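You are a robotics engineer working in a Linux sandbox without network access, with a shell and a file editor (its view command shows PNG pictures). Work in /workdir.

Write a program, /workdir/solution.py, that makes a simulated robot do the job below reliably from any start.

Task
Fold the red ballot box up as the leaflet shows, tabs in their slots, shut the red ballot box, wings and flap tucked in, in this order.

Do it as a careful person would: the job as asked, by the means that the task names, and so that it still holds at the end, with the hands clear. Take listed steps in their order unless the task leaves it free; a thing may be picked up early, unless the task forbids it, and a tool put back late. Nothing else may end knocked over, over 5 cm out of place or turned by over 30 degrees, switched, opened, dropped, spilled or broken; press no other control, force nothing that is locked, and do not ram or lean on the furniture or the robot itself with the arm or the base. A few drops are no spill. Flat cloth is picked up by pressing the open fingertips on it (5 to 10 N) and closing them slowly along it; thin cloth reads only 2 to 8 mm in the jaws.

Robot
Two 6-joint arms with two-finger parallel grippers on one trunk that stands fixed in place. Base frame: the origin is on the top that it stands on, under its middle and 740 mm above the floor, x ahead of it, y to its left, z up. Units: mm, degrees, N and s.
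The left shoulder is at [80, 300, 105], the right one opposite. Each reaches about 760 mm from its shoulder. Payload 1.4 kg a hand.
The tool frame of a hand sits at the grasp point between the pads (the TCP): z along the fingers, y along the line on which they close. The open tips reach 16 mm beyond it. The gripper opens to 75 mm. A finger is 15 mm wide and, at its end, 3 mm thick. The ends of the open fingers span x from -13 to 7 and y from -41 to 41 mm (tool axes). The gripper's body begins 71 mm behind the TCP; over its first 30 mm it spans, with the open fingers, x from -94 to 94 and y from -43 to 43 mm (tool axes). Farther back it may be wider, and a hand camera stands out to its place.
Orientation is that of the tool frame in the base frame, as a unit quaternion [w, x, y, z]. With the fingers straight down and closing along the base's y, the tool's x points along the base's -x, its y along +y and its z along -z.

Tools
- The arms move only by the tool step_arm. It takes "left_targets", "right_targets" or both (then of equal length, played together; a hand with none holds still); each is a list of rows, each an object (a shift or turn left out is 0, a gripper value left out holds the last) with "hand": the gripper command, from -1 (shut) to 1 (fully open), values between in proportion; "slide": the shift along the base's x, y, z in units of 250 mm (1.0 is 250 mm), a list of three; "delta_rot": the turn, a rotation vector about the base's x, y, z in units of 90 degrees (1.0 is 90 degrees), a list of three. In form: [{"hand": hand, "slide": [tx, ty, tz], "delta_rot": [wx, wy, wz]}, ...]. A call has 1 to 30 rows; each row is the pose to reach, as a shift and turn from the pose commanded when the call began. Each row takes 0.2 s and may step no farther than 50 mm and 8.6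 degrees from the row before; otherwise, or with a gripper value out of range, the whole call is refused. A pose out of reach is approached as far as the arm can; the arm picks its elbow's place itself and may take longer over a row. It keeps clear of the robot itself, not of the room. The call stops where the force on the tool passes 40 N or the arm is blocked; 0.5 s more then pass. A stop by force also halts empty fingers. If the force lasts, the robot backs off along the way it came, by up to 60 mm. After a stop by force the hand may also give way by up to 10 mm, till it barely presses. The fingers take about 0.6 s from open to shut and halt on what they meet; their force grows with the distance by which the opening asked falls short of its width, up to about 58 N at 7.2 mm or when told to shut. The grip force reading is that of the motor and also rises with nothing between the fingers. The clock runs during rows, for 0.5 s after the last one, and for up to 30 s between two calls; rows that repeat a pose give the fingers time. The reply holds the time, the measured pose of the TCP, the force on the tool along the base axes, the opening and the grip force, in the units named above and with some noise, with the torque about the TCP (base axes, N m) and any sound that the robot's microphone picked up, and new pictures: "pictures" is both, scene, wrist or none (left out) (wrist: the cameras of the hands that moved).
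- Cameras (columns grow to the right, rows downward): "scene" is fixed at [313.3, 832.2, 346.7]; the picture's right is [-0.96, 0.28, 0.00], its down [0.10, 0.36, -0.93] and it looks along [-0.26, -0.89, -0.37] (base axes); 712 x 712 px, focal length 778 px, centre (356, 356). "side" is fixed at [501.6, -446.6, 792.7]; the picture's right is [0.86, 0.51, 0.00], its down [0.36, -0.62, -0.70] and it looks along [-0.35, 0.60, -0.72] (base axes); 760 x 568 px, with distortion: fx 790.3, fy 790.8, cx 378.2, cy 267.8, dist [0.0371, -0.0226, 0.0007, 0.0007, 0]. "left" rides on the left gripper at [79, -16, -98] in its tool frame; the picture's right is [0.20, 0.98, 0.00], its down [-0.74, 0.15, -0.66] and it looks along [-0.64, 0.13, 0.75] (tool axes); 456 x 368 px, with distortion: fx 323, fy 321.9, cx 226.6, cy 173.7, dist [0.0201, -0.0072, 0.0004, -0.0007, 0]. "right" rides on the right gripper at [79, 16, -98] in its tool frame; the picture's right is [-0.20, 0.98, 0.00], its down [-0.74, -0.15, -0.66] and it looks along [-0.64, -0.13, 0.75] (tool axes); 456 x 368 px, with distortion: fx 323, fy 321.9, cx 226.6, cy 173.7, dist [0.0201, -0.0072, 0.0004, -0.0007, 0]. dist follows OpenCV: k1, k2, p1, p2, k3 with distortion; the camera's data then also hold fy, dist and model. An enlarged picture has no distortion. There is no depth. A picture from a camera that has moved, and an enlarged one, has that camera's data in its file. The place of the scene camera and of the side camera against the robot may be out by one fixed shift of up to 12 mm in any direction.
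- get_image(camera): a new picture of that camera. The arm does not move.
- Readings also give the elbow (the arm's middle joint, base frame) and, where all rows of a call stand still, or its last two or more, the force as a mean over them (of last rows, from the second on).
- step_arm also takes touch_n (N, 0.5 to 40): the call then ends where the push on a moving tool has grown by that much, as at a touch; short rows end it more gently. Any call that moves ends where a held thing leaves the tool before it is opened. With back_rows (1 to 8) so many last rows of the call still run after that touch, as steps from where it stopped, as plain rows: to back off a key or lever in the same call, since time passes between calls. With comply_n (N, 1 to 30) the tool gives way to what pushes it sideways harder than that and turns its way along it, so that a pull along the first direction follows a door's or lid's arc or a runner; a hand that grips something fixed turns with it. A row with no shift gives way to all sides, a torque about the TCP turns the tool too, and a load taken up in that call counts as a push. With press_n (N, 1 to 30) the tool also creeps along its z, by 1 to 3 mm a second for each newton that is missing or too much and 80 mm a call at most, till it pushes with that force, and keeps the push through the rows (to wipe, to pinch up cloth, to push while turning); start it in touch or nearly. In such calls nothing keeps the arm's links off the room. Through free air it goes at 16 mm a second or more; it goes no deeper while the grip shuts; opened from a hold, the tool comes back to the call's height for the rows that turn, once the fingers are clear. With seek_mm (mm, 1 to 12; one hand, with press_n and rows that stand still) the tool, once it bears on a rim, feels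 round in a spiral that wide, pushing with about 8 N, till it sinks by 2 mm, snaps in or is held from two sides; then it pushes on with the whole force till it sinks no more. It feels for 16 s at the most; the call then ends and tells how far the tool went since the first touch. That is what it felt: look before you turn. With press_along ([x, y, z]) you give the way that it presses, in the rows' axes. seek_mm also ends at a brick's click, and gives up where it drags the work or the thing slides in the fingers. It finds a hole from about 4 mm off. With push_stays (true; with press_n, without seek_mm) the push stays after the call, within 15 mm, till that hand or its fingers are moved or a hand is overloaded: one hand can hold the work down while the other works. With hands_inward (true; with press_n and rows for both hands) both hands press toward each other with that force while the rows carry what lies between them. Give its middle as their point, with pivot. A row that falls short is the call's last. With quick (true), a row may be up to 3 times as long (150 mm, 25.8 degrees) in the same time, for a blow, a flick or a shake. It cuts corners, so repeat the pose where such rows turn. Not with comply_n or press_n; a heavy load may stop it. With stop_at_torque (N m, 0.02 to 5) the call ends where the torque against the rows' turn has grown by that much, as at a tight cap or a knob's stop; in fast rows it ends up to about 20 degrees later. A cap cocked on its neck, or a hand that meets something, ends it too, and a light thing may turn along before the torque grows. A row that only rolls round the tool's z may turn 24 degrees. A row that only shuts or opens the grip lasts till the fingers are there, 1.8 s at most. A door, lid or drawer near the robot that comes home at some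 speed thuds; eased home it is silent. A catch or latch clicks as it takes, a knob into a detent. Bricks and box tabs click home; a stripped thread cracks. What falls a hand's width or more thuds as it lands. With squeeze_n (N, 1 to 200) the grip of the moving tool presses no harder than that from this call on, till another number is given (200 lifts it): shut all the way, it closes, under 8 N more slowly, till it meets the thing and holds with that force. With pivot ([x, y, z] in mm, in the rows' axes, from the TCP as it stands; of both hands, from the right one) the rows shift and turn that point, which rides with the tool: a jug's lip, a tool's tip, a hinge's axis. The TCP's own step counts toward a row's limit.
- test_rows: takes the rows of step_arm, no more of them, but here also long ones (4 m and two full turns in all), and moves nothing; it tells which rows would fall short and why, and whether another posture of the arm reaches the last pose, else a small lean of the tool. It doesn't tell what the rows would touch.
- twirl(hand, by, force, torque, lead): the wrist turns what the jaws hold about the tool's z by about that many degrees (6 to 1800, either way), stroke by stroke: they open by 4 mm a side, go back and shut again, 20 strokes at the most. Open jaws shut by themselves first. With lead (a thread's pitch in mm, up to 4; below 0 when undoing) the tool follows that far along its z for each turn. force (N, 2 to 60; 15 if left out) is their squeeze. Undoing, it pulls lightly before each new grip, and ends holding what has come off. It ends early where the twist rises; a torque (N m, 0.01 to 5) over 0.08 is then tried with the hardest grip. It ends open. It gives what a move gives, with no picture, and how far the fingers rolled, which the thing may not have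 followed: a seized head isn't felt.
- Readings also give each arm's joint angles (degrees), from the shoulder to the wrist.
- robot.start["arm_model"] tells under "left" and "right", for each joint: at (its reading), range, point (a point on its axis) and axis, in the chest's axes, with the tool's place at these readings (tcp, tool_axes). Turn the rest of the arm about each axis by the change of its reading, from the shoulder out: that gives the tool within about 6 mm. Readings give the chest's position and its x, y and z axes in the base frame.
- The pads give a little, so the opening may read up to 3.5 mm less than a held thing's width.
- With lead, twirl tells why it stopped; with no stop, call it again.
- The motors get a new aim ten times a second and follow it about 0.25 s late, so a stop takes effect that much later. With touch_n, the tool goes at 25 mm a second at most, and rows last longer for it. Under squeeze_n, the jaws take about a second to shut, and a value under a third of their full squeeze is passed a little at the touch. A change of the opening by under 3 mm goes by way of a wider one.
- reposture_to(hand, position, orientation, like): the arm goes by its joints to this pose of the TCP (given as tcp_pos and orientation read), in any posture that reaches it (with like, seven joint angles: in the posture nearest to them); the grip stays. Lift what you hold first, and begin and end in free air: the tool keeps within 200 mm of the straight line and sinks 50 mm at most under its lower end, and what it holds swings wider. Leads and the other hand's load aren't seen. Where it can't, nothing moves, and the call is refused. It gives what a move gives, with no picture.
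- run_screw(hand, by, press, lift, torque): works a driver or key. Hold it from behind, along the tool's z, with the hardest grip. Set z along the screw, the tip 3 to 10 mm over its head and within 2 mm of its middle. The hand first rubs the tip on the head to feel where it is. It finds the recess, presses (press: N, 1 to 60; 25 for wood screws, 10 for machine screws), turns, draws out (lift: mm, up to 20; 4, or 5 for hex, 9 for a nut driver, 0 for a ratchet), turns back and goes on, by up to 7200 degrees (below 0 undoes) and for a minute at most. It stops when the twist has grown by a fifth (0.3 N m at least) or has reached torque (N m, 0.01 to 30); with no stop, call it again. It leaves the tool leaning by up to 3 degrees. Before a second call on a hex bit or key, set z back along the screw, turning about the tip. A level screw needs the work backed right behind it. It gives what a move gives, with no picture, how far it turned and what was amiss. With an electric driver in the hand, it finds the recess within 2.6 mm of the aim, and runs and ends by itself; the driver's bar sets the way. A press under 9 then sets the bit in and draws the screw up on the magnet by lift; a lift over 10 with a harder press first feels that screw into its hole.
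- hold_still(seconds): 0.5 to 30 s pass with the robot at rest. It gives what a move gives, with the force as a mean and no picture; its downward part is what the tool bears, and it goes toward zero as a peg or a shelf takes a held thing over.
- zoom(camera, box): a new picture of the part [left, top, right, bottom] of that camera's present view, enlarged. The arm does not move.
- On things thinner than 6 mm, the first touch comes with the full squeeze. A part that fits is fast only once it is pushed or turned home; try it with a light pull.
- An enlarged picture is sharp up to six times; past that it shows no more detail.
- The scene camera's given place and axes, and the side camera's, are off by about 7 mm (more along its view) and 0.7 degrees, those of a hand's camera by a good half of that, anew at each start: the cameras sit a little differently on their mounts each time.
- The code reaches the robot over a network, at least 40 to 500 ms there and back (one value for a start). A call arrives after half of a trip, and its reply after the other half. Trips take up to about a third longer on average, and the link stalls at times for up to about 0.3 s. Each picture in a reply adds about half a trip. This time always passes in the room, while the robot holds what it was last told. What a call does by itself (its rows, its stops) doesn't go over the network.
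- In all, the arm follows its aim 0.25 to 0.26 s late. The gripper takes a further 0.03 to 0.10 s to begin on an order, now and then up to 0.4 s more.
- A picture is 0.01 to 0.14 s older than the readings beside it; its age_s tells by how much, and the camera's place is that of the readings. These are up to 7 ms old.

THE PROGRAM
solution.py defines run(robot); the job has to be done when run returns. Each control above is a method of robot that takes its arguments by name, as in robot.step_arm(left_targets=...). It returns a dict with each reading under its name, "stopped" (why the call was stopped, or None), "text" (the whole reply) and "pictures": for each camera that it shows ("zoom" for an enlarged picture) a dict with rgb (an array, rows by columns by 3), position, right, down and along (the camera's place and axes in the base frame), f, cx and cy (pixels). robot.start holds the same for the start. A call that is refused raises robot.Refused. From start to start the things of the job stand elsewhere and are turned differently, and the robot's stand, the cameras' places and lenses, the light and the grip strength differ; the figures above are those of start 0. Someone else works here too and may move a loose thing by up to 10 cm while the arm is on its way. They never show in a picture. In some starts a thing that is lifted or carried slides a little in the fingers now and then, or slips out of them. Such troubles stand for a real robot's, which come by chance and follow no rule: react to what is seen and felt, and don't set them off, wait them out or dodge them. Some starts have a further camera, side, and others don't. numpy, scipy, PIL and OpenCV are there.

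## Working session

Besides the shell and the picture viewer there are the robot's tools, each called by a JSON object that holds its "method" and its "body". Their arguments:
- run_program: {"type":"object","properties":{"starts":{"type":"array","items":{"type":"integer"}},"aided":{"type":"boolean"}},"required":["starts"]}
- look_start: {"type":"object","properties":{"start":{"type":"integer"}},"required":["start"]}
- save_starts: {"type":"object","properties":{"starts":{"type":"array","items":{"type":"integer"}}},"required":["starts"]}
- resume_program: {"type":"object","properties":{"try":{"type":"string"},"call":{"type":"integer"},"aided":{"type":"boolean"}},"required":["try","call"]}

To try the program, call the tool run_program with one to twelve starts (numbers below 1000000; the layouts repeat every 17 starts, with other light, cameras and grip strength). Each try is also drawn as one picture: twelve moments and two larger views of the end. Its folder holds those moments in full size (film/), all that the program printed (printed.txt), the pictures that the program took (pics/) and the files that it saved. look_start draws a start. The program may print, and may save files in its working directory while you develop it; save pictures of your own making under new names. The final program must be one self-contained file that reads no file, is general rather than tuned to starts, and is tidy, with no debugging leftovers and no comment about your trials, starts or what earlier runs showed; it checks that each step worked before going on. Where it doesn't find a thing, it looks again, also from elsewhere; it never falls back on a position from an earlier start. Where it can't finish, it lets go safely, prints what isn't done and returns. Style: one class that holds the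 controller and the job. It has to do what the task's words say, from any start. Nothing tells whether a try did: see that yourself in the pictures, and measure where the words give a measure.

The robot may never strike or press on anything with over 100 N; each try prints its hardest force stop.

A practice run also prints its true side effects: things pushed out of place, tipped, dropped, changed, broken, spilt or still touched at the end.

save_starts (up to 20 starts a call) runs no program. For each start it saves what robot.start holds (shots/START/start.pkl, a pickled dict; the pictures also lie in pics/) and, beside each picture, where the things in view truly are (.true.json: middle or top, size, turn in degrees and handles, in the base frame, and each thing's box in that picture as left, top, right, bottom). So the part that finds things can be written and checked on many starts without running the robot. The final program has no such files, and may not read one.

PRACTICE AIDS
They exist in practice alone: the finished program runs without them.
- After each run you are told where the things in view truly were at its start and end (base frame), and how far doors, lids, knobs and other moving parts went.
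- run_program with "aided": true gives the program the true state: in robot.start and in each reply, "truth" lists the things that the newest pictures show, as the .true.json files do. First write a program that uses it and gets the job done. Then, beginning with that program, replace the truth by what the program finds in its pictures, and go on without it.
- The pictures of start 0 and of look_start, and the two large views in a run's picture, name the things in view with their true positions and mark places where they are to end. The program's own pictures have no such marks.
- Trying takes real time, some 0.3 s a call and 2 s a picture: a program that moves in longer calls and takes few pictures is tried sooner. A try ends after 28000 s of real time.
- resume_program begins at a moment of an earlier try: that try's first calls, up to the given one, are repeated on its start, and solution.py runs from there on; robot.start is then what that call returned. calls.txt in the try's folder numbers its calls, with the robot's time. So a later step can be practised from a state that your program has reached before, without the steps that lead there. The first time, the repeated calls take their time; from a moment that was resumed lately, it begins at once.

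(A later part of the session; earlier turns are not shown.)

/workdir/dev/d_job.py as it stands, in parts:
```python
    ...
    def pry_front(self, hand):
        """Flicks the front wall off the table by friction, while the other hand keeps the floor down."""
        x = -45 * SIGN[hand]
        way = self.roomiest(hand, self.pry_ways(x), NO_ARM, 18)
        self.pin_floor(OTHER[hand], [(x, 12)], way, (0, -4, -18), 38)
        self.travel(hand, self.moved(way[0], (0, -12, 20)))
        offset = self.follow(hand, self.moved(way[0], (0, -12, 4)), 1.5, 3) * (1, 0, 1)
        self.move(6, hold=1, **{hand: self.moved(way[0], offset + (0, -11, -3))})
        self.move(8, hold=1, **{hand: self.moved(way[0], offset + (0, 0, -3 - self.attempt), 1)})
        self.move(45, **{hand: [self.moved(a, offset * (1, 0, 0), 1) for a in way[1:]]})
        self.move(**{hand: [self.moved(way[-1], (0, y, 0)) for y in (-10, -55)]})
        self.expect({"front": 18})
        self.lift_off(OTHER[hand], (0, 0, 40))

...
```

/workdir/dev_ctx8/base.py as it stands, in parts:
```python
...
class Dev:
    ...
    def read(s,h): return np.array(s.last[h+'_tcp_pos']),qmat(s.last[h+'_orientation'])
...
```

{"method": "run_program", "body": {"starts": [106,38,55,123], "aided": true}}

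```text
start 106: the program ran to its end; ended at 619 s after 283 calls; force stops 0; side effects: none; picture: runs/080_start106/film.png
truly, at the start (base frame, mm): red ballot box middle [127.0, 11.0, 2.0], turned -83.0 degrees; red ballot box left lid wing middle [287.0, 142.0, 2.0], turned to 0.0 degrees (shut 90.0, open 0.0); red ballot box left back ear middle [198.0, 141.0, 2.0], turned to 0.0 degrees (shut 90.0, open 0.0); loudspeaker middle [463.0, -500.0, 76.0], turned -90.0 degrees; white plug middle [335.0, -501.0, 7.0], turned -90.0 degrees; red ballot box left inner wall middle [103.0, 209.0, 2.0], turned to 0.0 degrees (shut 90.0, open 0.0); red ballot box right lid wing middle [314.0, -77.0, 2.0], turned to 0.0 degrees (shut 90.0, open 0.0); red ballot box left wall top middle [107.0, 175.0, 2.0], turned to 0.0 degrees (shut 90.0, open 0.0); ballot box leaflet middle [511.0, 115.0, 133.0], turned -77.0 degrees; red ballot box left outer wall middle [111.0, 140.0, 2.0], turned to -0.0 degrees (shut 90.0, open 0.0); red ballot box right back ear middle [227.0, -97.0, 2.0], turned to -0.0 degrees (shut 90.0, open 0.0); red ballot box lid middle [301.0, 32.0, 2.0], turned to -0.0 degrees (shut 90.0, open 0.0); red ballot box tuck flap middle [382.0, 42.0, 2.0], turned to -0.0 degrees (shut 90.0, open 0.0); red ballot box right inner wall middle [151.0, -186.0, 2.0], turned to 0.0 degrees (shut 90.0, open 0.0); red ballot box right wall top middle [147.0, -152.0, 2.0], turned to 0.0 degrees (shut 90.0, open 0.0); red ballot box back wall middle [214.0, 22.0, 2.0], turned to -0.0 degrees (shut 90.0, open 0.0)
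truly, at the end (base frame, mm): red ballot box middle [200.0, -113.0, 2.0], turned -6.0 degrees; red ballot box tuck flap middle [210.0, -21.0, 197.0], turned to 0.6 degrees (shut 90.0, open 0.0); red ballot box front wall middle [192.0, -187.0, 27.0], turned to 54.8 degrees (shut 90.0, open 0.0); red ballot box lid middle [208.0, -42.0, 118.0], turned to -15.7 degrees (shut 90.0, open 0.0); red ballot box left lid wing middle [98.0, -30.0, 118.0], turned to 1.0 degrees (shut 90.0, open 0.0); red ballot box left front ear middle [73.0, -173.0, 27.0], turned to 1.4 degrees (shut 90.0, open 0.0); red ballot box right front ear middle [311.0, -199.0, 26.0], turned to -0.0 degrees (shut 90.0, open 0.0); red ballot box right lid wing middle [318.0, -54.0, 118.0], turned to -1.1 degrees (shut 90.0, open 0.0); red ballot box back wall middle [206.0, -57.0, 33.0], turned to 90.2 degrees (shut 90.0, open 0.0); red ballot box left back ear middle [93.0, -29.0, 32.0], turned to -36.1 degrees (shut 90.0, open 0.0); red ballot box left outer wall middle [71.0, -98.0, 2.0], turned to 0.1 degrees (shut 90.0, open 0.0); red ballot box right outer wall middle [329.0, -127.0, 2.0], turned to 0.1 degrees (shut 90.0, open 0.0); red ballot box left wall top middle [36.0, -95.0, 2.0], turned to 0.8 degrees (shut 90.0, open 0.0); red ballot box right back ear middle [323.0, -56.0, 32.0], turned to -32.6 degrees (shut 90.0, open 0.0); red ballot box right wall top middle [364.0, -131.0, 2.0], turned to 0.1 degrees (shut 90.0, open 0.0); red ballot box left inner wall middle [2.0, -91.0, 3.0], turned to 0.9 degrees (shut 90.0, open 0.0)
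truly, parts that move: red ballot box left lid wing turns from 90 (shut) to 0 (open) degrees: 0 at the start, 0 to 1.4 on the way, 1 at the end; red ballot box left back ear turns from 90 (shut) to 0 (open) degrees: 0 at the start, -68.6 to 1.4 on the way, -36.1 at the end; red ballot box left inner wall turns from 90 (shut) to 0 (open) degrees: 0 at the start, 0 to 1.8 on the way, 0.9 at the end; red ballot box right lid wing turns from 90 (shut) to 0 (open) degrees: 0 at the start, -6.9 to 0.4 on the way, -1.1 at the end; red ballot box left wall top turns from 90 (shut) to 0 (open) degrees: 0 at the start, -0.1 to 5.6 on the way, 0.8 at the end; red ballot box left outer wall turns from 90 (shut) to 0 (open) degrees: -0 at the start, -0 to 2.7 on the way, 0.1 at the end; red ballot box right back ear turns from 90 (shut) to 0 (open) degrees: -0 at the start, -62.3 to 0.4 on the way, -32.6 at the end; red ballot box lid turns from 90 (shut) to 0 (open) degrees: -0 at the start, -36.2 to 14.6 on the way, -15.7 at the end
ENOUGH n 283 t 618.3 real 1019

start 38: the program ran to its end; ended at 470 s after 221 calls; force stops 0; side effects: none; picture: runs/080_start38/film.png
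truly, at the start (base frame, mm): red ballot box middle [127.0, 11.0, 2.0], turned -83.0 degrees; red ballot box left lid wing middle [287.0, 142.0, 2.0], turned to 0.0 degrees (shut 90.0, open 0.0); red ballot box left back ear middle [198.0, 141.0, 2.0], turned to 0.0 degrees (shut 90.0, open 0.0); loudspeaker middle [463.0, -500.0, 76.0], turned -90.0 degrees; white plug middle [335.0, -501.0, 7.0], turned -90.0 degrees; red ballot box left inner wall middle [103.0, 209.0, 2.0], turned to 0.0 degrees (shut 90.0, open 0.0); red ballot box right lid wing middle [314.0, -77.0, 2.0], turned to 0.0 degrees (shut 90.0, open 0.0); red ballot box left wall top middle [107.0, 175.0, 2.0], turned to 0.0 degrees (shut 90.0, open 0.0); ballot box leaflet middle [511.0, 115.0, 133.0], turned -77.0 degrees; red ballot box left outer wall middle [111.0, 140.0, 2.0], turned to -0.0 degrees (shut 90.0, open 0.0); red ballot box right back ear middle [227.0, -97.0, 2.0], turned to -0.0 degrees (shut 90.0, open 0.0); red ballot box lid middle [301.0, 32.0, 2.0], turned to -0.0 degrees (shut 90.0, open 0.0); red ballot box tuck flap middle [382.0, 42.0, 2.0], turned to -0.0 degrees (shut 90.0, open 0.0); red ballot box right inner wall middle [151.0, -186.0, 2.0], turned to 0.0 degrees (shut 90.0, open 0.0); red ballot box right wall top middle [147.0, -152.0, 2.0], turned to 0.0 degrees (shut 90.0, open 0.0); red ballot box back wall middle [214.0, 22.0, 2.0], turned to -0.0 degrees (shut 90.0, open 0.0)
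truly, at the end (base frame, mm): red ballot box middle [196.0, -114.0, 2.0], turned -5.0 degrees; red ballot box tuck flap middle [206.0, -10.0, 194.0], turned to 0.6 degrees (shut 90.0, open 0.0); red ballot box lid middle [203.0, -38.0, 117.0], turned to -19.7 degrees (shut 90.0, open 0.0); red ballot box left lid wing middle [93.0, -28.0, 117.0], turned to 1.0 degrees (shut 90.0, open 0.0); red ballot box front wall middle [189.0, -186.0, 28.0], turned to 59.6 degrees (shut 90.0, open 0.0); red ballot box right lid wing middle [313.0, -48.0, 116.0], turned to -1.2 degrees (shut 90.0, open 0.0); red ballot box left front ear middle [70.0, -174.0, 28.0], turned to 1.4 degrees (shut 90.0, open 0.0); red ballot box back wall middle [201.0, -58.0, 33.0], turned to 89.4 degrees (shut 90.0, open 0.0); red ballot box right front ear middle [309.0, -197.0, 28.0], turned to -0.1 degrees (shut 90.0, open 0.0); red ballot box left back ear middle [89.0, -32.0, 32.0], turned to -38.1 degrees (shut 90.0, open 0.0); red ballot box left outer wall middle [67.0, -102.0, 2.0], turned to -0.0 degrees (shut 90.0, open 0.0); red ballot box right back ear middle [317.0, -53.0, 32.0], turned to -38.1 degrees (shut 90.0, open 0.0); red ballot box right outer wall middle [325.0, -127.0, 2.0], turned to 0.1 degrees (shut 90.0, open 0.0); red ballot box left wall top middle [32.0, -99.0, 2.0], turned to 1.0 degrees (shut 90.0, open 0.0); red ballot box right wall top middle [360.0, -130.0, 2.0], turned to 0.5 degrees (shut 90.0, open 0.0); red ballot box left inner wall middle [-2.0, -96.0, 3.0], turned to 1.0 degrees (shut 90.0, open 0.0)
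truly, parts that move: red ballot box left lid wing turns from 90 (shut) to 0 (open) degrees: 0 at the start, 0 to 1.4 on the way, 1 at the end; red ballot box left back ear turns from 90 (shut) to 0 (open) degrees: 0 at the start, -71.9 to 1.4 on the way, -38.1 at the end; red ballot box left inner wall turns from 90 (shut) to 0 (open) degrees: 0 at the start, 0 to 1.4 on the way, 1 at the end; red ballot box right lid wing turns from 90 (shut) to 0 (open) degrees: 0 at the start, -6.5 to 0.5 on the way, -1.2 at the end; red ballot box left wall top turns from 90 (shut) to 0 (open) degrees: 0 at the start, -0.1 to 5.3 on the way, 1 at the end; red ballot box left outer wall turns from 90 (shut) to 0 (open) degrees: -0 at the start, -0 to 2.7 on the way, -0 at the end; red ballot box right back ear turns from 90 (shut) to 0 (open) degrees: -0 at the start, -71.9 to 1 on the way, -38.1 at the end; red ballot box lid turns from 90 (shut) to 0 (open) degrees: -0 at the start, -42.9 to 13.8 on the way, -19.7 at the end
ENOUGH n 221 t 469.1 real 762

start 55: the program ran to its end; ended at 636 s after 263 calls; force stops 0; side effects: none; picture: runs/080_start55/film.png
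truly, at the start (base frame, mm): red ballot box middle [127.0, 11.0, 2.0], turned -83.0 degrees; red ballot box left lid wing middle [287.0, 142.0, 2.0], turned to 0.0 degrees (shut 90.0, open 0.0); red ballot box left back ear middle [198.0, 141.0, 2.0], turned to 0.0 degrees (shut 90.0, open 0.0); loudspeaker middle [463.0, -500.0, 76.0], turned -90.0 degrees; white plug middle [335.0, -501.0, 7.0], turned -90.0 degrees; red ballot box left inner wall middle [103.0, 209.0, 2.0], turned to 0.0 degrees (shut 90.0, open 0.0); red ballot box right lid wing middle [314.0, -77.0, 2.0], turned to 0.0 degrees (shut 90.0, open 0.0); red ballot box left wall top middle [107.0, 175.0, 2.0], turned to 0.0 degrees (shut 90.0, open 0.0); ballot box leaflet middle [511.0, 115.0, 133.0], turned -77.0 degrees; red ballot box left outer wall middle [111.0, 140.0, 2.0], turned to -0.0 degrees (shut 90.0, open 0.0); red ballot box right back ear middle [227.0, -97.0, 2.0], turned to -0.0 degrees (shut 90.0, open 0.0); red ballot box lid middle [301.0, 32.0, 2.0], turned to -0.0 degrees (shut 90.0, open 0.0); red ballot box tuck flap middle [382.0, 42.0, 2.0], turned to -0.0 degrees (shut 90.0, open 0.0); red ballot box right inner wall middle [151.0, -186.0, 2.0], turned to 0.0 degrees (shut 90.0, open 0.0); red ballot box right wall top middle [147.0, -152.0, 2.0], turned to 0.0 degrees (shut 90.0, open 0.0); red ballot box back wall middle [214.0, 22.0, 2.0], turned to -0.0 degrees (shut 90.0, open 0.0)
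truly, at the end (base frame, mm): red ballot box middle [197.0, -109.0, 2.0], turned -6.0 degrees; red ballot box tuck flap middle [206.0, -18.0, 197.0], turned to 0.6 degrees (shut 90.0, open 0.0); red ballot box lid middle [204.0, -41.0, 118.0], turned to -19.7 degrees (shut 90.0, open 0.0); red ballot box left lid wing middle [94.0, -30.0, 118.0], turned to 0.9 degrees (shut 90.0, open 0.0); red ballot box right lid wing middle [313.0, -52.0, 117.0], turned to -1.1 degrees (shut 90.0, open 0.0); red ballot box front wall middle [189.0, -182.0, 28.0], turned to 58.3 degrees (shut 90.0, open 0.0); red ballot box back wall middle [202.0, -55.0, 33.0], turned to 93.2 degrees (shut 90.0, open 0.0); red ballot box right front ear middle [309.0, -193.0, 27.0], turned to 0.2 degrees (shut 90.0, open 0.0); red ballot box left back ear middle [91.0, -27.0, 33.0], turned to -42.3 degrees (shut 90.0, open 0.0); red ballot box right back ear middle [317.0, -49.0, 33.0], turned to -42.3 degrees (shut 90.0, open 0.0); red ballot box left front ear middle [70.0, -169.0, 27.0], turned to 0.2 degrees (shut 90.0, open 0.0); red ballot box right outer wall middle [326.0, -122.0, 2.0], turned to 0.2 degrees (shut 90.0, open 0.0); red ballot box right wall top middle [361.0, -126.0, 2.0], turned to 0.5 degrees (shut 90.0, open 0.0); red ballot box left outer wall middle [67.0, -96.0, 2.0], turned to 0.1 degrees (shut 90.0, open 0.0); red ballot box right inner wall middle [395.0, -129.0, 2.0], turned to 0.1 degrees (shut 90.0, open 0.0); red ballot box left wall top middle [33.0, -93.0, 2.0], turned to 0.9 degrees (shut 90.0, open 0.0)
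truly, parts that move: red ballot box left lid wing turns from 90 (shut) to 0 (open) degrees: 0 at the start, 0 to 1.4 on the way, 0.9 at the end; red ballot box left back ear turns from 90 (shut) to 0 (open) degrees: 0 at the start, -77 to 1.4 on the way, -42.3 at the end; red ballot box left inner wall turns from 90 (shut) to 0 (open) degrees: 0 at the start, 0 to 1.3 on the way, 1 at the end; red ballot box right lid wing turns from 90 (shut) to 0 (open) degrees: 0 at the start, -6.5 to 0.5 on the way, -1.1 at the end; red ballot box left wall top turns from 90 (shut) to 0 (open) degrees: 0 at the start, 0 to 5 on the way, 0.9 at the end; red ballot box left outer wall turns from 90 (shut) to 0 (open) degrees: -0 at the start, -0 to 2.7 on the way, 0.1 at the end; red ballot box right back ear turns from 90 (shut) to 0 (open) degrees: -0 at the start, -77 to 0.9 on the way, -42.3 at the end; red ballot box lid turns from 90 (shut) to 0 (open) degrees: -0 at the start, -42.4 to 14.4 on the way, -19.7 at the end
ENOUGH n 263 t 634.1 real 999

start 123: the program ran to its end; ended at 1235 s after 438 calls; force stops 0; side effects: none; picture: runs/080_start123/film.png
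truly, at the start (base frame, mm): red ballot box middle [127.0, 11.0, 2.0], turned -83.0 degrees; red ballot box left lid wing middle [287.0, 142.0, 2.0], turned to 0.0 degrees (shut 90.0, open 0.0); red ballot box left back ear middle [198.0, 141.0, 2.0], turned to 0.0 degrees (shut 90.0, open 0.0); loudspeaker middle [463.0, -500.0, 76.0], turned -90.0 degrees; white plug middle [335.0, -501.0, 7.0], turned -90.0 degrees; red ballot box left inner wall middle [103.0, 209.0, 2.0], turned to 0.0 degrees (shut 90.0, open 0.0); red ballot box right lid wing middle [314.0, -77.0, 2.0], turned to 0.0 degrees (shut 90.0, open 0.0); red ballot box left wall top middle [107.0, 175.0, 2.0], turned to 0.0 degrees (shut 90.0, open 0.0); ballot box leaflet middle [511.0, 115.0, 133.0], turned -77.0 degrees; red ballot box left outer wall middle [111.0, 140.0, 2.0], turned to -0.0 degrees (shut 90.0, open 0.0); red ballot box right back ear middle [227.0, -97.0, 2.0], turned to -0.0 degrees (shut 90.0, open 0.0); red ballot box lid middle [301.0, 32.0, 2.0], turned to -0.0 degrees (shut 90.0, open 0.0); red ballot box tuck flap middle [382.0, 42.0, 2.0], turned to -0.0 degrees (shut 90.0, open 0.0); red ballot box right inner wall middle [151.0, -186.0, 2.0], turned to 0.0 degrees (shut 90.0, open 0.0); red ballot box right wall top middle [147.0, -152.0, 2.0], turned to 0.0 degrees (shut 90.0, open 0.0); red ballot box back wall middle [214.0, 22.0, 2.0], turned to -0.0 degrees (shut 90.0, open 0.0)
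truly, at the end (base frame, mm): red ballot box middle [203.0, -94.0, 2.0], turned -12.0 degrees; red ballot box front wall middle [185.0, -180.0, 2.0], turned to 0.0 degrees (shut 90.0, open 0.0); red ballot box right front ear middle [303.0, -203.0, 2.0], turned to 0.3 degrees (shut 90.0, open 0.0); red ballot box left front ear middle [68.0, -155.0, 2.0], turned to 0.7 degrees (shut 90.0, open 0.0); red ballot box left lid wing middle [130.0, 99.0, 2.0], turned to 0.3 degrees (shut 90.0, open 0.0); red ballot box right outer wall middle [330.0, -120.0, 2.0], turned to 0.0 degrees (shut 90.0, open 0.0); red ballot box lid middle [238.0, 78.0, 2.0], turned to -0.0 degrees (shut 90.0, open 0.0); red ballot box left outer wall middle [75.0, -68.0, 2.0], turned to 0.0 degrees (shut 90.0, open 0.0); red ballot box left back ear middle [103.0, 15.0, 2.0], turned to 0.2 degrees (shut 90.0, open 0.0); red ballot box back wall middle [221.0, -8.0, 2.0], turned to 0.0 degrees (shut 90.0, open 0.0); red ballot box right wall top middle [364.0, -127.0, 2.0], turned to 0.2 degrees (shut 90.0, open 0.0); red ballot box tuck flap middle [255.0, 158.0, 2.0], turned to 0.3 degrees (shut 90.0, open 0.0); red ballot box left wall top middle [41.0, -61.0, 2.0], turned to -0.0 degrees (shut 90.0, open 0.0); red ballot box right inner wall middle [398.0, -134.0, 2.0], turned to -0.0 degrees (shut 90.0, open 0.0); red ballot box left inner wall middle [8.0, -54.0, 2.0], turned to 0.0 degrees (shut 90.0, open 0.0); red ballot box right back ear middle [338.0, -33.0, 2.0], turned to 0.2 degrees (shut 90.0, open 0.0)
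truly, parts that move: red ballot box left lid wing turns from 90 (shut) to 0 (open) degrees: 0 at the start, 0 to 0.3 on the way, 0.3 at the end; red ballot box left back ear turns from 90 (shut) to 0 (open) degrees: 0 at the start, -0.1 to 0.3 on the way, 0.2 at the end; red ballot box left inner wall turns from 90 (shut) to 0 (open) degrees: 0 at the start, 0 to 0 on the way, 0 at the end; red ballot box right lid wing turns from 90 (shut) to 0 (open) degrees: 0 at the start, 0 to 0.5 on the way, 0.3 at the end; red ballot box left wall top turns from 90 (shut) to 0 (open) degrees: 0 at the start, 0 to 0 on the way, -0 at the end; red ballot box left outer wall turns from 90 (shut) to 0 (open) degrees: -0 at the start, -0 to 0.2 on the way, 0 at the end; red ballot box right back ear turns from 90 (shut) to 0 (open) degrees: -0 at the start, -0 to 0.3 on the way, 0.2 at the end; red ballot box lid turns from 90 (shut) to 0 (open) degrees: -0 at the start, -0 to 0.1 on the way, -0 at the end
UNFINISHED the front wall is not raised n 438 t 1233.1 real 1656
```

```bash
cd /workdir; cp dev/final_077.py solution.py; for s in 106 38 55 123; do echo "== $s"; grep -E "^look|^TEXT|^Trouble|STOP" runs/080_start$s/log.txt | cut -c1-80 | tail -n +4 | tr '\n' ';' ; echo; done; grep -A40 "STEP the back" runs/080_start106/log.txt | grep -v lack | cut -c1-120 | head -30
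```

```text
== 106
look#123  [195,-73,2] -13/0 ;look#142  [197,-77,2] -13/0 F=5;look#160  [198,-82,2] -13/0 F=16;look#189  [201,-69,2] -8/0 F=68;look#201 R[-3,-57,22]f[-0,-0,2]g2 [202,-108,2] -6/0 ;look#236  [199,-117,2] -6/0 ;look#249 R[-1,-56,28]f[-0,-1,8]g2 [200,-113,2] -6/0 ;look#283  [200,-113,2] -6/0 ;
== 38
look#123  [195,-74,2] -12/0 F=8;look#142  [197,-80,2] -13/0 F=17;look#170  [198,-72,2] -9/0 F=72;look#182 R[-2,-56,25]f[-0,-0,4]g2 [201,-108,2] -6/0 ;look#221  [196,-114,2] -6/0 ;
== 55
look#122  [195,-74,2] -13/0 F=8;look#141  [197,-78,2] -13/0 F=18;look#169  [199,-70,2] -10/0 F=74;look#180 R[-1,-59,25]f[-0,-1,4]g2 [201,-107,2] -6/0 ;look#215  [195,-112,2] -6/0 ;look#229 R[-0,-59,28]f[-0,-1,8]g2 [197,-109,2] -6/0 ;look#263  [197,-109,2] -6/0 ;
== 123
look#123  [192,-72,2] -14/0 ;look#142  [194,-76,2] -14/0 ;look#161  [195,-79,2] -14/0 ;look#180  [197,-84,2] -14/0 ;look#198  [198,-89,2] -14/0 ;Trouble: the front wall's edge could not be lifted.;look#206  [198,-89,2] -14/0 ;look#225  [197,-76,2] -12/0 ;look#243  [198,-78,2] -12/0 ;look#261  [199,-81,2] -12/0 ;look#279  [200,-86,2] -12/0 ;look#296  [201,-90,2] -12/0 ;look#314  [202,-94,2] -12/0 ;Trouble: the front wall's edge could not be lifted.;look#322  [202,-94,2] -12/0 ;look#340  [198,-73,2] -11/0 ;look#358  [199,-76,2] -11/0 ;look#376  [200,-79,2] -11/0 ;look#394  [201,-85,2] -11/0 ;look#413  [202,-89,2] -11/0 ;look#430  [203,-94,2] -12/0 ;Trouble: the front wall's edge could not be lifted.;look#438  [203,-94,2] -12/0 ;
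STEP the back wall is not raised ['back', 'front', 'lid', 'back ear+', 'back ear-'] t 427.1 real 661
  mv#190 R[-3,-75,79]f[0,-0,-0]g44 [201,-69,2] -8/0 
  mv#191 R[2,-71,27]f[0,0,0]g44 [201,-69,2] -8/0 
  mv#192 R[-0,-72,24]f[-0,-0,0]g44 [201,-69,2] -8/0 
  mv#193 R[-2,-57,22]f[-1,-1,0]g2 [202,-71,2] -9/0 
  mv#194 R[8,-91,26]f[-1,1,-0]g2 [204,-104,5] -7/2 F=87
  mv#195 R[1,-53,25]f[0,1,1]g2 [203,-106,3] -7/1 F=88
  mv#196 R[-0,-55,23]f[1,1,0]g2 [201,-108,3] -7/1 
  mv#197 R[0,-54,22]f[-0,0,2]g2 [202,-108,2] -6/0 
  mv#198 L[-41,158,217]f[0,1,-1]g75 [202,-108,2] -6/0 
look#201 R[-3,-57,22]f[-0,-0,2]g2 [202,-108,2] -6/0 
 see x1 ag0.95 least0.67 10s ERR be++4
  mv#202 L[53,305,51]f[0,-1,0]g0 [202,-108,2] -6/0 
  mv#203 R[-12,-54,47]f[1,-0,4]g2 [196,-105,26] -6/10 o-=3 t-=6 i-=2
  mv#204 L[52,304,21]f[-0,1,1]g0 [196,-105,26] -6/10 
  mv#205 L[53,274,21]f[2,2,-0]g0 [196,-106,26] -7/10 o-=3 t-=5 i-=2
  mv#206 R[-7,-61,24]f[-2,-1,-1]g2 [197,-112,3] -7/1 B=4 L=3
  mv#207 R[-8,-62,24]f[1,0,-0]g44 [197,-113,2] -7/1 F=70 B=3 L=3
  mv#208 R[-8,-62,86]f[-0,-1,-1]g44 [199,-116,3] -6/1 F=68 B=2 L=2
  mv#209 R[-8,-62,87]f[-0,0,-1]g0 [199,-116,3] -6/1 
  mv#210 R[49,-22,25]f[0,2,1]g0 [199,-116,2] -6/1 
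  mv#211 R[50,-23,5]f[-1,-1,9]g0 [199,-117,2] -6/0 F=68 B=3 L=2
 press[28,8,121,52,85,30]#211 R[50,-22,5]f[-1,-1,9]g0 [199,-117,2] -6/0 
  mv#212 R[50,-22,5]f[-1,-2,26]g0 [199,-117,2] -6/0 
 press[29,8,122,52,85,30]#212 R[48,-21,8]f[-1,-2,26]g0 [199,-117,2] -6/0 
  mv#213 L[52,264,63]f[-1,2,-1]g0 [199,-117,2] -6/0 F=68 B=9 L=9 P=3
  mv#214 L[54,221,130]f[1,1,-1]g0 [199,-117,2] -6/0 F=68 B=25 L=15 P=5
  mv#215 L[52,170,171]f[1,1,-2]g0 [199,-117,2] -6/0 F=68 B=45 L=13 P=5
  mv#216 L[48,113,197]f[-1,1,-2]g0 [199,-117,2] -6/0 F=68 B=63 L=12 P=4
  mv#217 L[50,49,199]f[-0,2,0]g0 [199,-117,2] -6/0 F=68 B=83 L=11 P=4
```

```bash
cd /workdir; python3 - <<'E'
p='/workdir/dev/d_job.py';s=open(p).read()
a="offset + (0, 0, -3 - self.attempt), 1)"
assert s.count(a)==1
s=s.replace(a,"offset + (0, 0, self.attempt - 3), 1)")
open(p,'w').write(s)
E
./mkfinal; cp solution.py dev/final_081.py; python3 -c "import solution"; awk 'length>120' solution.py | wc -l; diff dev/final_077.py solution.py
```

```text
0
1411c1411
<         self.pin_floor(OTHER[hand], [(x, 12)], way, (0, -3, -19), 38)
---
>         self.pin_floor(OTHER[hand], [(x, 12)], way, (0, -4, -18), 38)
1415c1415
<         self.move(8, hold=1, **{hand: self.moved(way[0], offset + (0, 0, -1), 1)})
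---
>         self.move(8, hold=1, **{hand: self.moved(way[0], offset + (0, 0, self.attempt - 3), 1)})
1424c1424
<         return aim if x > self.edge - 30 else self.moved(aim, along / along[2] * max(0, 4 - z), 1)
---
>         return aim if x > self.edge - 30 else self.moved(aim, along / along[2] * max(0, 6 - z), 1)
1437c1437,1438
<         self.follow(hand, way[1:], 2.5)
---
>         offset = self.follow(hand, way[1:4], 0, 0, free=(1, 1, self.edge < np.inf))  # the tips would jam on the table
>         self.follow(hand, way[4:], 2.5, offset=offset)
1453c1454
<         elif self.angle("front") < 10:
---
>         elif self.angle("front") <= 11:
1457,1458c1458,1459
<             self.attain("the front wall's edge could not be lifted", ["front"], lambda: self.angle("front") > 10,
<                         lambda: self.pry_front(hand), 4)
---
>             self.attain("the front wall's edge could not be lifted", ["front"], lambda: self.angle("front") > 11,
>                         lambda: self.pry_front(hand), 5)
1589c1590,1591
<         self.move(**{hand: self.moved(here, (0, 0, 60))})
---
>         self.move(**{hand: self.moved(here, (0, 0, 65))})
>         self.move(hold=2, **{hand: self.moved(here, (0, 0, 65), grip=0)})
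```

{"method": "run_program", "body": {"starts": [130,131,132,133,134,135,136,137,138,139,140,141]}}

```text
start 130: the program ran to its end; ended at 1163 s after 581 calls; force stops 2, the hardest at 40 N; side effects: none; picture: runs/081_start130/film.png
truly, at the start (base frame, mm): red ballot box middle [186.0, 17.0, 2.0], turned 80.0 degrees; red ballot box right inner wall middle [223.0, 212.0, 2.0], turned to 0.0 degrees (shut 90.0, open 0.0); red ballot box right front ear middle [293.0, 119.0, 2.0], turned to -0.0 degrees (shut 90.0, open 0.0); red ballot box right wall top middle [216.0, 179.0, 2.0], turned to 0.0 degrees (shut 90.0, open 0.0); red ballot box left front ear middle [250.0, -117.0, 2.0], turned to -0.0 degrees (shut 90.0, open 0.0); red ballot box right outer wall middle [210.0, 144.0, 2.0], turned to -0.0 degrees (shut 90.0, open 0.0); red ballot box left inner wall middle [150.0, -179.0, 2.0], turned to 0.0 degrees (shut 90.0, open 0.0); red ballot box left wall top middle [157.0, -146.0, 2.0], turned to 0.0 degrees (shut 90.0, open 0.0); red ballot box left outer wall middle [163.0, -111.0, 2.0], turned to -0.0 degrees (shut 90.0, open 0.0); red ballot box right back ear middle [123.0, 150.0, 2.0], turned to -0.0 degrees (shut 90.0, open 0.0); red ballot box front wall middle [273.0, 1.0, 2.0], turned to 0.0 degrees (shut 90.0, open 0.0); red ballot box left back ear middle [80.0, -86.0, 2.0], turned to 0.0 degrees (shut 90.0, open 0.0); red ballot box right lid wing middle [34.0, 157.0, 2.0], turned to 0.0 degrees (shut 90.0, open 0.0); red ballot box back wall middle [100.0, 32.0, 2.0], turned to -0.0 degrees (shut 90.0, open 0.0)
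truly, at the end (base frame, mm): red ballot box middle [240.0, 0.0, 2.0], turned -92.0 degrees; red ballot box left wall top middle [243.0, 95.0, 65.0], turned to 81.0 degrees (shut 90.0, open 0.0); red ballot box right wall top middle [237.0, -95.0, 65.0], turned to 90.8 degrees (shut 90.0, open 0.0); red ballot box right outer wall middle [237.0, -98.0, 33.0], turned to 89.6 degrees (shut 90.0, open 0.0); red ballot box left outer wall middle [244.0, 99.0, 33.0], turned to 89.6 degrees (shut 90.0, open 0.0); red ballot box left lid wing middle [245.0, 87.0, 39.0], turned to 89.1 degrees (shut 90.0, open 0.0); red ballot box right lid wing middle [239.0, -87.0, 39.0], turned to 89.5 degrees (shut 90.0, open 0.0); red ballot box left inner wall middle [243.0, 91.0, 35.0], turned to 98.2 degrees (shut 90.0, open 0.0); red ballot box right inner wall middle [237.0, -91.0, 33.0], turned to 88.5 degrees (shut 90.0, open 0.0); red ballot box lid middle [240.0, 0.0, 62.0], turned to 91.8 degrees (shut 90.0, open 0.0); red ballot box back wall middle [296.0, -2.0, 33.0], turned to 90.4 degrees (shut 90.0, open 0.0); red ballot box front wall middle [184.0, 2.0, 33.0], turned to 90.0 degrees (shut 90.0, open 0.0)
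truly, parts that move: red ballot box right inner wall turns from 90 (shut) to 0 (open) degrees: 0 at the start, 0 to 108.5 on the way, 88.5 at the end; red ballot box right front ear turns from 90 (shut) to 0 (open) degrees: -0 at the start, -1.5 to 157.5 on the way, 90 at the end; red ballot box right wall top turns from 90 (shut) to 0 (open) degrees: 0 at the start, 0 to 99.5 on the way, 90.8 at the end; red ballot box left front ear turns from 90 (shut) to 0 (open) degrees: -0 at the start, -1.5 to 164 on the way, 89.5 at the end; red ballot box right outer wall turns from 90 (shut) to 0 (open) degrees: -0 at the start, -0.1 to 90.4 on the way, 89.6 at the end; red ballot box left inner wall turns from 90 (shut) to 0 (open) degrees: 0 at the start, 0 to 110.8 on the way, 98.2 at the end; red ballot box left wall top turns from 90 (shut) to 0 (open) degrees: 0 at the start, 0 to 98.8 on the way, 81 at the end; red ballot box left outer wall turns from 90 (shut) to 0 (open) degrees: -0 at the start, -0.1 to 90.5 on the way, 89.6 at the end
The ballot box is folded and shut.

start 131: the program ran to its end; ended at 1130 s after 571 calls; force stops 1, the hardest at 40 N; side effects: none; picture: runs/081_start131/film.png
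truly, at the start (base frame, mm): red ballot box middle [155.0, -46.0, 2.0], turned 103.0 degrees; red ballot box left front ear middle [267.0, -143.0, 2.0], turned to -0.0 degrees (shut 90.0, open 0.0); red ballot box left inner wall middle [201.0, -239.0, 2.0], turned to 0.0 degrees (shut 90.0, open 0.0); red ballot box left wall top middle [193.0, -206.0, 2.0], turned to 0.0 degrees (shut 90.0, open 0.0); red ballot box left outer wall middle [185.0, -172.0, 2.0], turned to -0.0 degrees (shut 90.0, open 0.0); red ballot box right front ear middle [212.0, 91.0, 2.0], turned to -0.0 degrees (shut 90.0, open 0.0); red ballot box front wall middle [241.0, -26.0, 2.0], turned to 0.0 degrees (shut 90.0, open 0.0); red ballot box right inner wall middle [110.0, 148.0, 2.0], turned to 0.0 degrees (shut 90.0, open 0.0); red ballot box left back ear middle [98.0, -182.0, 2.0], turned to 0.0 degrees (shut 90.0, open 0.0); red ballot box right wall top middle [118.0, 115.0, 2.0], turned to 0.0 degrees (shut 90.0, open 0.0); red ballot box right outer wall middle [126.0, 81.0, 2.0], turned to -0.0 degrees (shut 90.0, open 0.0); red ballot box back wall middle [69.0, -66.0, 2.0], turned to -0.0 degrees (shut 90.0, open 0.0); red ballot box left lid wing middle [10.0, -193.0, 2.0], turned to 0.0 degrees (shut 90.0, open 0.0); red ballot box right back ear middle [44.0, 52.0, 2.0], turned to -0.0 degrees (shut 90.0, open 0.0)
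truly, at the end (base frame, mm): red ballot box middle [223.0, -4.0, 2.0], turned -96.0 degrees; red ballot box left wall top middle [232.0, 91.0, 64.0], turned to 94.3 degrees (shut 90.0, open 0.0); red ballot box left outer wall middle [232.0, 94.0, 33.0], turned to 89.6 degrees (shut 90.0, open 0.0); red ballot box left lid wing middle [237.0, 83.0, 39.0], turned to 88.3 degrees (shut 90.0, open 0.0); red ballot box left inner wall middle [232.0, 87.0, 33.0], turned to 85.7 degrees (shut 90.0, open 0.0); red ballot box right wall top middle [213.0, -99.0, 65.0], turned to 82.4 degrees (shut 90.0, open 0.0); red ballot box right back ear middle [246.0, -102.0, 33.0], turned to 89.5 degrees (shut 90.0, open 0.0); red ballot box right outer wall middle [213.0, -102.0, 33.0], turned to 89.6 degrees (shut 90.0, open 0.0); red ballot box right lid wing middle [219.0, -91.0, 39.0], turned to 89.1 degrees (shut 90.0, open 0.0); red ballot box right inner wall middle [213.0, -95.0, 34.0], turned to 96.9 degrees (shut 90.0, open 0.0); red ballot box lid middle [226.0, -4.0, 62.0], turned to 95.0 degrees (shut 90.0, open 0.0); red ballot box back wall middle [280.0, -10.0, 33.0], turned to 87.2 degrees (shut 90.0, open 0.0); red ballot box front wall middle [167.0, 2.0, 33.0], turned to 90.5 degrees (shut 90.0, open 0.0)
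truly, parts that move: red ballot box left front ear turns from 90 (shut) to 0 (open) degrees: -0 at the start, -2.3 to 163.8 on the way, 89.6 at the end; red ballot box left inner wall turns from 90 (shut) to 0 (open) degrees: 0 at the start, 0 to 111.1 on the way, 85.7 at the end; red ballot box left wall top turns from 90 (shut) to 0 (open) degrees: 0 at the start, 0 to 99.4 on the way, 94.3 at the end; red ballot box left outer wall turns from 90 (shut) to 0 (open) degrees: -0 at the start, -0.1 to 90.4 on the way, 89.6 at the end; red ballot box right front ear turns from 90 (shut) to 0 (open) degrees: -0 at the start, -2.3 to 158.6 on the way, 89.5 at the end; red ballot box front wall turns from 90 (shut) to 0 (open) degrees: 0 at the start, 0 to 135.7 on the way, 90.5 at the end; red ballot box right inner wall turns from 90 (shut) to 0 (open) degrees: 0 at the start, 0 to 111 on the way, 96.9 at the end; red ballot box left back ear turns from 90 (shut) to 0 (open) degrees: 0 at the start, -71.5 to 166.8 on the way, 89.6 at the end
The ballot box is folded and shut.

start 132: the program ran to its end; ended at 1261 s after 593 calls; force stops 1, the hardest at 40 N; side effects: none; picture: runs/081_start132/film.png
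truly, at the start (base frame, mm): red ballot box middle [164.0, -16.0, 2.0], turned 77.0 degrees; red ballot box right inner wall middle [209.0, 177.0, 2.0], turned to 0.0 degrees (shut 90.0, open 0.0); red ballot box left front ear middle [220.0, -153.0, 2.0], turned to -0.0 degrees (shut 90.0, open 0.0); red ballot box right front ear middle [276.0, 80.0, 2.0], turned to -0.0 degrees (shut 90.0, open 0.0); red ballot box right wall top middle [202.0, 144.0, 2.0], turned to 0.0 degrees (shut 90.0, open 0.0); red ballot box right outer wall middle [194.0, 110.0, 2.0], turned to -0.0 degrees (shut 90.0, open 0.0); red ballot box left inner wall middle [118.0, -210.0, 2.0], turned to 0.0 degrees (shut 90.0, open 0.0); red ballot box left wall top middle [126.0, -177.0, 2.0], turned to 0.0 degrees (shut 90.0, open 0.0); red ballot box front wall middle [249.0, -37.0, 2.0], turned to 0.0 degrees (shut 90.0, open 0.0); red ballot box left outer wall middle [134.0, -143.0, 2.0], turned to -0.0 degrees (shut 90.0, open 0.0); red ballot box right back ear middle [107.0, 120.0, 2.0], turned to -0.0 degrees (shut 90.0, open 0.0); red ballot box left back ear middle [52.0, -113.0, 2.0], turned to 0.0 degrees (shut 90.0, open 0.0); red ballot box right lid wing middle [19.0, 131.0, 2.0], turned to 0.0 degrees (shut 90.0, open 0.0); red ballot box back wall middle [78.0, 4.0, 2.0], turned to -0.0 degrees (shut 90.0, open 0.0)
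truly, at the end (base frame, mm): red ballot box middle [238.0, -1.0, 2.0], turned -91.0 degrees; red ballot box right wall top middle [236.0, -96.0, 64.0], turned to 94.1 degrees (shut 90.0, open 0.0); red ballot box right outer wall middle [236.0, -100.0, 33.0], turned to 89.6 degrees (shut 90.0, open 0.0); red ballot box right lid wing middle [238.0, -89.0, 39.0], turned to 88.2 degrees (shut 90.0, open 0.0); red ballot box right inner wall middle [236.0, -93.0, 33.0], turned to 86.0 degrees (shut 90.0, open 0.0); red ballot box left wall top middle [240.0, 94.0, 65.0], turned to 81.3 degrees (shut 90.0, open 0.0); red ballot box left outer wall middle [240.0, 97.0, 33.0], turned to 89.6 degrees (shut 90.0, open 0.0); red ballot box left inner wall middle [240.0, 90.0, 35.0], turned to 98.0 degrees (shut 90.0, open 0.0); red ballot box left lid wing middle [242.0, 86.0, 39.0], turned to 89.1 degrees (shut 90.0, open 0.0); red ballot box lid middle [238.0, -1.0, 62.0], turned to 92.0 degrees (shut 90.0, open 0.0); red ballot box back wall middle [294.0, -3.0, 33.0], turned to 90.3 degrees (shut 90.0, open 0.0); red ballot box front wall middle [181.0, 0.0, 33.0], turned to 90.1 degrees (shut 90.0, open 0.0)
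truly, parts that move: red ballot box right inner wall turns from 90 (shut) to 0 (open) degrees: 0 at the start, 0 to 110.5 on the way, 86 at the end; red ballot box left front ear turns from 90 (shut) to 0 (open) degrees: -0 at the start, -2.5 to 164.7 on the way, 89.5 at the end; red ballot box right front ear turns from 90 (shut) to 0 (open) degrees: -0 at the start, -2.5 to 159.3 on the way, 90 at the end; red ballot box right wall top turns from 90 (shut) to 0 (open) degrees: 0 at the start, 0 to 99.3 on the way, 94.1 at the end; red ballot box right outer wall turns from 90 (shut) to 0 (open) degrees: -0 at the start, -0.1 to 90.4 on the way, 89.6 at the end; red ballot box left inner wall turns from 90 (shut) to 0 (open) degrees: 0 at the start, 0 to 106.3 on the way, 98 at the end; red ballot box left wall top turns from 90 (shut) to 0 (open) degrees: 0 at the start, 0 to 99.4 on the way, 81.3 at the end; red ballot box front wall turns from 90 (shut) to 0 (open) degrees: 0 at the start, 0 to 135.8 on the way, 90.1 at the end
The ballot box is folded and shut.

start 133: the program ran to its end; ended at 1083 s after 549 calls; force stops 0; side effects: none; picture: runs/081_start133/film.png
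truly, at the start (base frame, mm): red ballot box middle [164.0, 55.0, 2.0], turned 109.0 degrees; red ballot box right front ear middle [207.0, 197.0, 2.0], turned to -0.0 degrees (shut 90.0, open 0.0); red ballot box left inner wall middle [229.0, -133.0, 2.0], turned to 0.0 degrees (shut 90.0, open 0.0); red ballot box front wall middle [247.0, 84.0, 2.0], turned to 0.0 degrees (shut 90.0, open 0.0); red ballot box left wall top middle [218.0, -101.0, 2.0], turned to 0.0 degrees (shut 90.0, open 0.0); red ballot box left front ear middle [285.0, -30.0, 2.0], turned to -0.0 degrees (shut 90.0, open 0.0); red ballot box left outer wall middle [206.0, -68.0, 2.0], turned to -0.0 degrees (shut 90.0, open 0.0); red ballot box right wall top middle [110.0, 211.0, 2.0], turned to 0.0 degrees (shut 90.0, open 0.0); red ballot box right outer wall middle [122.0, 178.0, 2.0], turned to -0.0 degrees (shut 90.0, open 0.0); red ballot box right inner wall middle [99.0, 243.0, 2.0], turned to 0.0 degrees (shut 90.0, open 0.0); red ballot box left back ear middle [121.0, -87.0, 2.0], turned to 0.0 degrees (shut 90.0, open 0.0); red ballot box right back ear middle [43.0, 140.0, 2.0], turned to -0.0 degrees (shut 90.0, open 0.0); red ballot box left lid wing middle [35.0, -106.0, 2.0], turned to 0.0 degrees (shut 90.0, open 0.0); red ballot box back wall middle [81.0, 26.0, 2.0], turned to -0.0 degrees (shut 90.0, open 0.0)
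truly, at the end (base frame, mm): red ballot box middle [223.0, -6.0, 2.0], turned -94.0 degrees; red ballot box right wall top middle [216.0, -101.0, 65.0], turned to 81.1 degrees (shut 90.0, open 0.0); red ballot box right outer wall middle [216.0, -104.0, 33.0], turned to 89.6 degrees (shut 90.0, open 0.0); red ballot box right lid wing middle [219.0, -93.0, 39.0], turned to 89.1 degrees (shut 90.0, open 0.0); red ballot box right inner wall middle [217.0, -97.0, 35.0], turned to 98.2 degrees (shut 90.0, open 0.0); red ballot box left wall top middle [229.0, 89.0, 64.0], turned to 94.2 degrees (shut 90.0, open 0.0); red ballot box left outer wall middle [229.0, 93.0, 33.0], turned to 89.6 degrees (shut 90.0, open 0.0); red ballot box left lid wing middle [231.0, 82.0, 39.0], turned to 88.3 degrees (shut 90.0, open 0.0); red ballot box left inner wall middle [229.0, 86.0, 33.0], turned to 85.9 degrees (shut 90.0, open 0.0); red ballot box lid middle [224.0, -6.0, 62.0], turned to 92.6 degrees (shut 90.0, open 0.0); red ballot box back wall middle [279.0, -9.0, 33.0], turned to 89.8 degrees (shut 90.0, open 0.0); red ballot box tuck flap middle [170.0, -2.0, 32.0], turned to 86.9 degrees (shut 90.0, open 0.0); red ballot box front wall middle [167.0, -2.0, 33.0], turned to 90.6 degrees (shut 90.0, open 0.0)
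truly, parts that move: red ballot box right front ear turns from 90 (shut) to 0 (open) degrees: -0 at the start, -1.4 to 158.7 on the way, 89.5 at the end; red ballot box left inner wall turns from 90 (shut) to 0 (open) degrees: 0 at the start, 0 to 110.8 on the way, 85.9 at the end; red ballot box front wall turns from 90 (shut) to 0 (open) degrees: 0 at the start, 0 to 135.1 on the way, 90.6 at the end; red ballot box left wall top turns from 90 (shut) to 0 (open) degrees: 0 at the start, 0 to 98.7 on the way, 94.2 at the end; red ballot box left front ear turns from 90 (shut) to 0 (open) degrees: -0 at the start, -1.5 to 164.1 on the way, 89.7 at the end; red ballot box left outer wall turns from 90 (shut) to 0 (open) degrees: -0 at the start, -0.1 to 90.4 on the way, 89.6 at the end; red ballot box right wall top turns from 90 (shut) to 0 (open) degrees: 0 at the start, 0 to 99.2 on the way, 81.1 at the end; red ballot box right outer wall turns from 90 (shut) to 0 (open) degrees: -0 at the start, -0 to 90.4 on the way, 89.6 at the end
The ballot box is folded and shut.

start 134: the program ran to its end; ended at 1297 s after 636 calls; force stops 0; side effects: none; picture: runs/081_start134/film.png
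truly, at the start (base frame, mm): red ballot box middle [158.0, -35.0, 2.0], turned 79.0 degrees; red ballot box left front ear middle [220.0, -169.0, 2.0], turned to -0.0 degrees (shut 90.0, open 0.0); red ballot box right inner wall middle [196.0, 160.0, 2.0], turned to 0.0 degrees (shut 90.0, open 0.0); red ballot box right front ear middle [266.0, 66.0, 2.0], turned to -0.0 degrees (shut 90.0, open 0.0); red ballot box right wall top middle [190.0, 127.0, 2.0], turned to 0.0 degrees (shut 90.0, open 0.0); red ballot box left inner wall middle [120.0, -230.0, 2.0], turned to 0.0 degrees (shut 90.0, open 0.0); red ballot box front wall middle [244.0, -52.0, 2.0], turned to 0.0 degrees (shut 90.0, open 0.0); red ballot box left wall top middle [126.0, -197.0, 2.0], turned to 0.0 degrees (shut 90.0, open 0.0); red ballot box right outer wall middle [183.0, 93.0, 2.0], turned to -0.0 degrees (shut 90.0, open 0.0); red ballot box left outer wall middle [133.0, -163.0, 2.0], turned to -0.0 degrees (shut 90.0, open 0.0); red ballot box right back ear middle [96.0, 99.0, 2.0], turned to -0.0 degrees (shut 90.0, open 0.0); red ballot box left back ear middle [50.0, -136.0, 2.0], turned to 0.0 degrees (shut 90.0, open 0.0); red ballot box back wall middle [71.0, -18.0, 2.0], turned to -0.0 degrees (shut 90.0, open 0.0); red ballot box right lid wing middle [8.0, 107.0, 2.0], turned to 0.0 degrees (shut 90.0, open 0.0)
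truly, at the end (base frame, mm): red ballot box middle [239.0, 0.0, 2.0], turned -92.0 degrees; red ballot box right wall top middle [235.0, -95.0, 64.0], turned to 93.9 degrees (shut 90.0, open 0.0); red ballot box right outer wall middle [235.0, -98.0, 33.0], turned to 89.6 degrees (shut 90.0, open 0.0); red ballot box right lid wing middle [237.0, -87.0, 39.0], turned to 88.3 degrees (shut 90.0, open 0.0); red ballot box right inner wall middle [236.0, -91.0, 33.0], turned to 86.2 degrees (shut 90.0, open 0.0); red ballot box left wall top middle [242.0, 95.0, 65.0], turned to 80.2 degrees (shut 90.0, open 0.0); red ballot box left outer wall middle [242.0, 99.0, 33.0], turned to 89.6 degrees (shut 90.0, open 0.0); red ballot box left inner wall middle [242.0, 92.0, 35.0], turned to 99.0 degrees (shut 90.0, open 0.0); red ballot box left lid wing middle [243.0, 88.0, 39.0], turned to 89.1 degrees (shut 90.0, open 0.0); red ballot box lid middle [239.0, 0.0, 62.0], turned to 91.6 degrees (shut 90.0, open 0.0); red ballot box back wall middle [295.0, -2.0, 33.0], turned to 90.7 degrees (shut 90.0, open 0.0); red ballot box front wall middle [182.0, 2.0, 33.0], turned to 89.7 degrees (shut 90.0, open 0.0); white plug middle [-35.0, 501.0, 7.0], turned 90.0 degrees
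truly, parts that move: red ballot box left front ear turns from 90 (shut) to 0 (open) degrees: -0 at the start, -2.2 to 164.7 on the way, 89.5 at the end; red ballot box right inner wall turns from 90 (shut) to 0 (open) degrees: 0 at the start, -0.1 to 110.9 on the way, 86.2 at the end; red ballot box right front ear turns from 90 (shut) to 0 (open) degrees: -0 at the start, -2.2 to 159.1 on the way, 90 at the end; red ballot box right wall top turns from 90 (shut) to 0 (open) degrees: 0 at the start, 0 to 99.2 on the way, 93.9 at the end; red ballot box left inner wall turns from 90 (shut) to 0 (open) degrees: 0 at the start, 0 to 110.6 on the way, 99 at the end; red ballot box front wall turns from 90 (shut) to 0 (open) degrees: 0 at the start, 0 to 135.7 on the way, 89.7 at the end; red ballot box left wall top turns from 90 (shut) to 0 (open) degrees: 0 at the start, 0 to 98.9 on the way, 80.2 at the end; red ballot box right outer wall turns from 90 (shut) to 0 (open) degrees: -0 at the start, -0.1 to 90.4 on the way, 89.6 at the end
The ballot box is folded and shut.

start 135: the program ran to its end; ended at 1274 s after 635 calls; force stops 0; side effects: none; picture: runs/081_start135/film.png
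truly, at the start (base frame, mm): red ballot box middle [167.0, 83.0, 2.0], turned 89.0 degrees; red ballot box right front ear middle [255.0, 202.0, 2.0], turned to -0.0 degrees (shut 90.0, open 0.0); red ballot box right inner wall middle [169.0, 282.0, 2.0], turned to 0.0 degrees (shut 90.0, open 0.0); red ballot box right wall top middle [169.0, 248.0, 2.0], turned to 0.0 degrees (shut 90.0, open 0.0); red ballot box right outer wall middle [168.0, 213.0, 2.0], turned to -0.0 degrees (shut 90.0, open 0.0); red ballot box front wall middle [255.0, 82.0, 2.0], turned to 0.0 degrees (shut 90.0, open 0.0); red ballot box left inner wall middle [165.0, -116.0, 2.0], turned to 0.0 degrees (shut 90.0, open 0.0); red ballot box left front ear middle [253.0, -38.0, 2.0], turned to -0.0 degrees (shut 90.0, open 0.0); red ballot box left wall top middle [165.0, -82.0, 2.0], turned to 0.0 degrees (shut 90.0, open 0.0); red ballot box right back ear middle [82.0, 204.0, 2.0], turned to -0.0 degrees (shut 90.0, open 0.0); red ballot box left outer wall middle [166.0, -47.0, 2.0], turned to -0.0 degrees (shut 90.0, open 0.0); red ballot box back wall middle [79.0, 84.0, 2.0], turned to -0.0 degrees (shut 90.0, open 0.0); red ballot box left back ear middle [79.0, -36.0, 2.0], turned to 0.0 degrees (shut 90.0, open 0.0); red ballot box right lid wing middle [-7.0, 195.0, 2.0], turned to 0.0 degrees (shut 90.0, open 0.0)
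truly, at the end (base frame, mm): red ballot box middle [238.0, 3.0, 2.0], turned -92.0 degrees; red ballot box left wall top middle [242.0, 98.0, 65.0], turned to 80.8 degrees (shut 90.0, open 0.0); red ballot box right wall top middle [234.0, -92.0, 64.0], turned to 92.9 degrees (shut 90.0, open 0.0); red ballot box left outer wall middle [242.0, 102.0, 33.0], turned to 89.6 degrees (shut 90.0, open 0.0); red ballot box left lid wing middle [243.0, 91.0, 39.0], turned to 89.1 degrees (shut 90.0, open 0.0); red ballot box left inner wall middle [242.0, 95.0, 35.0], turned to 98.5 degrees (shut 90.0, open 0.0); red ballot box right outer wall middle [234.0, -95.0, 33.0], turned to 89.6 degrees (shut 90.0, open 0.0); red ballot box right lid wing middle [235.0, -84.0, 39.0], turned to 88.3 degrees (shut 90.0, open 0.0); red ballot box right inner wall middle [234.0, -88.0, 33.0], turned to 87.2 degrees (shut 90.0, open 0.0); red ballot box lid middle [238.0, 3.0, 62.0], turned to 91.3 degrees (shut 90.0, open 0.0); red ballot box back wall middle [294.0, 1.0, 33.0], turned to 91.0 degrees (shut 90.0, open 0.0); red ballot box front wall middle [181.0, 6.0, 33.0], turned to 89.3 degrees (shut 90.0, open 0.0)
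truly, parts that move: red ballot box right front ear turns from 90 (shut) to 0 (open) degrees: -0 at the start, -1 to 158.1 on the way, 90.1 at the end; red ballot box right inner wall turns from 90 (shut) to 0 (open) degrees: 0 at the start, 0 to 110.3 on the way, 87.2 at the end; red ballot box right wall top turns from 90 (shut) to 0 (open) degrees: 0 at the start, 0 to 99.2 on the way, 92.9 at the end; red ballot box right outer wall turns from 90 (shut) to 0 (open) degrees: -0 at the start, -0 to 90.4 on the way, 89.6 at the end; red ballot box front wall turns from 90 (shut) to 0 (open) degrees: 0 at the start, 0 to 134.8 on the way, 89.3 at the end; red ballot box left inner wall turns from 90 (shut) to 0 (open) degrees: 0 at the start, 0 to 110.8 on the way, 98.5 at the end; red ballot box left front ear turns from 90 (shut) to 0 (open) degrees: -0 at the start, -1 to 164.6 on the way, 89.5 at the end; red ballot box left wall top turns from 90 (shut) to 0 (open) degrees: 0 at the start, 0 to 99 on the way, 80.8 at the end
The ballot box is folded and shut.

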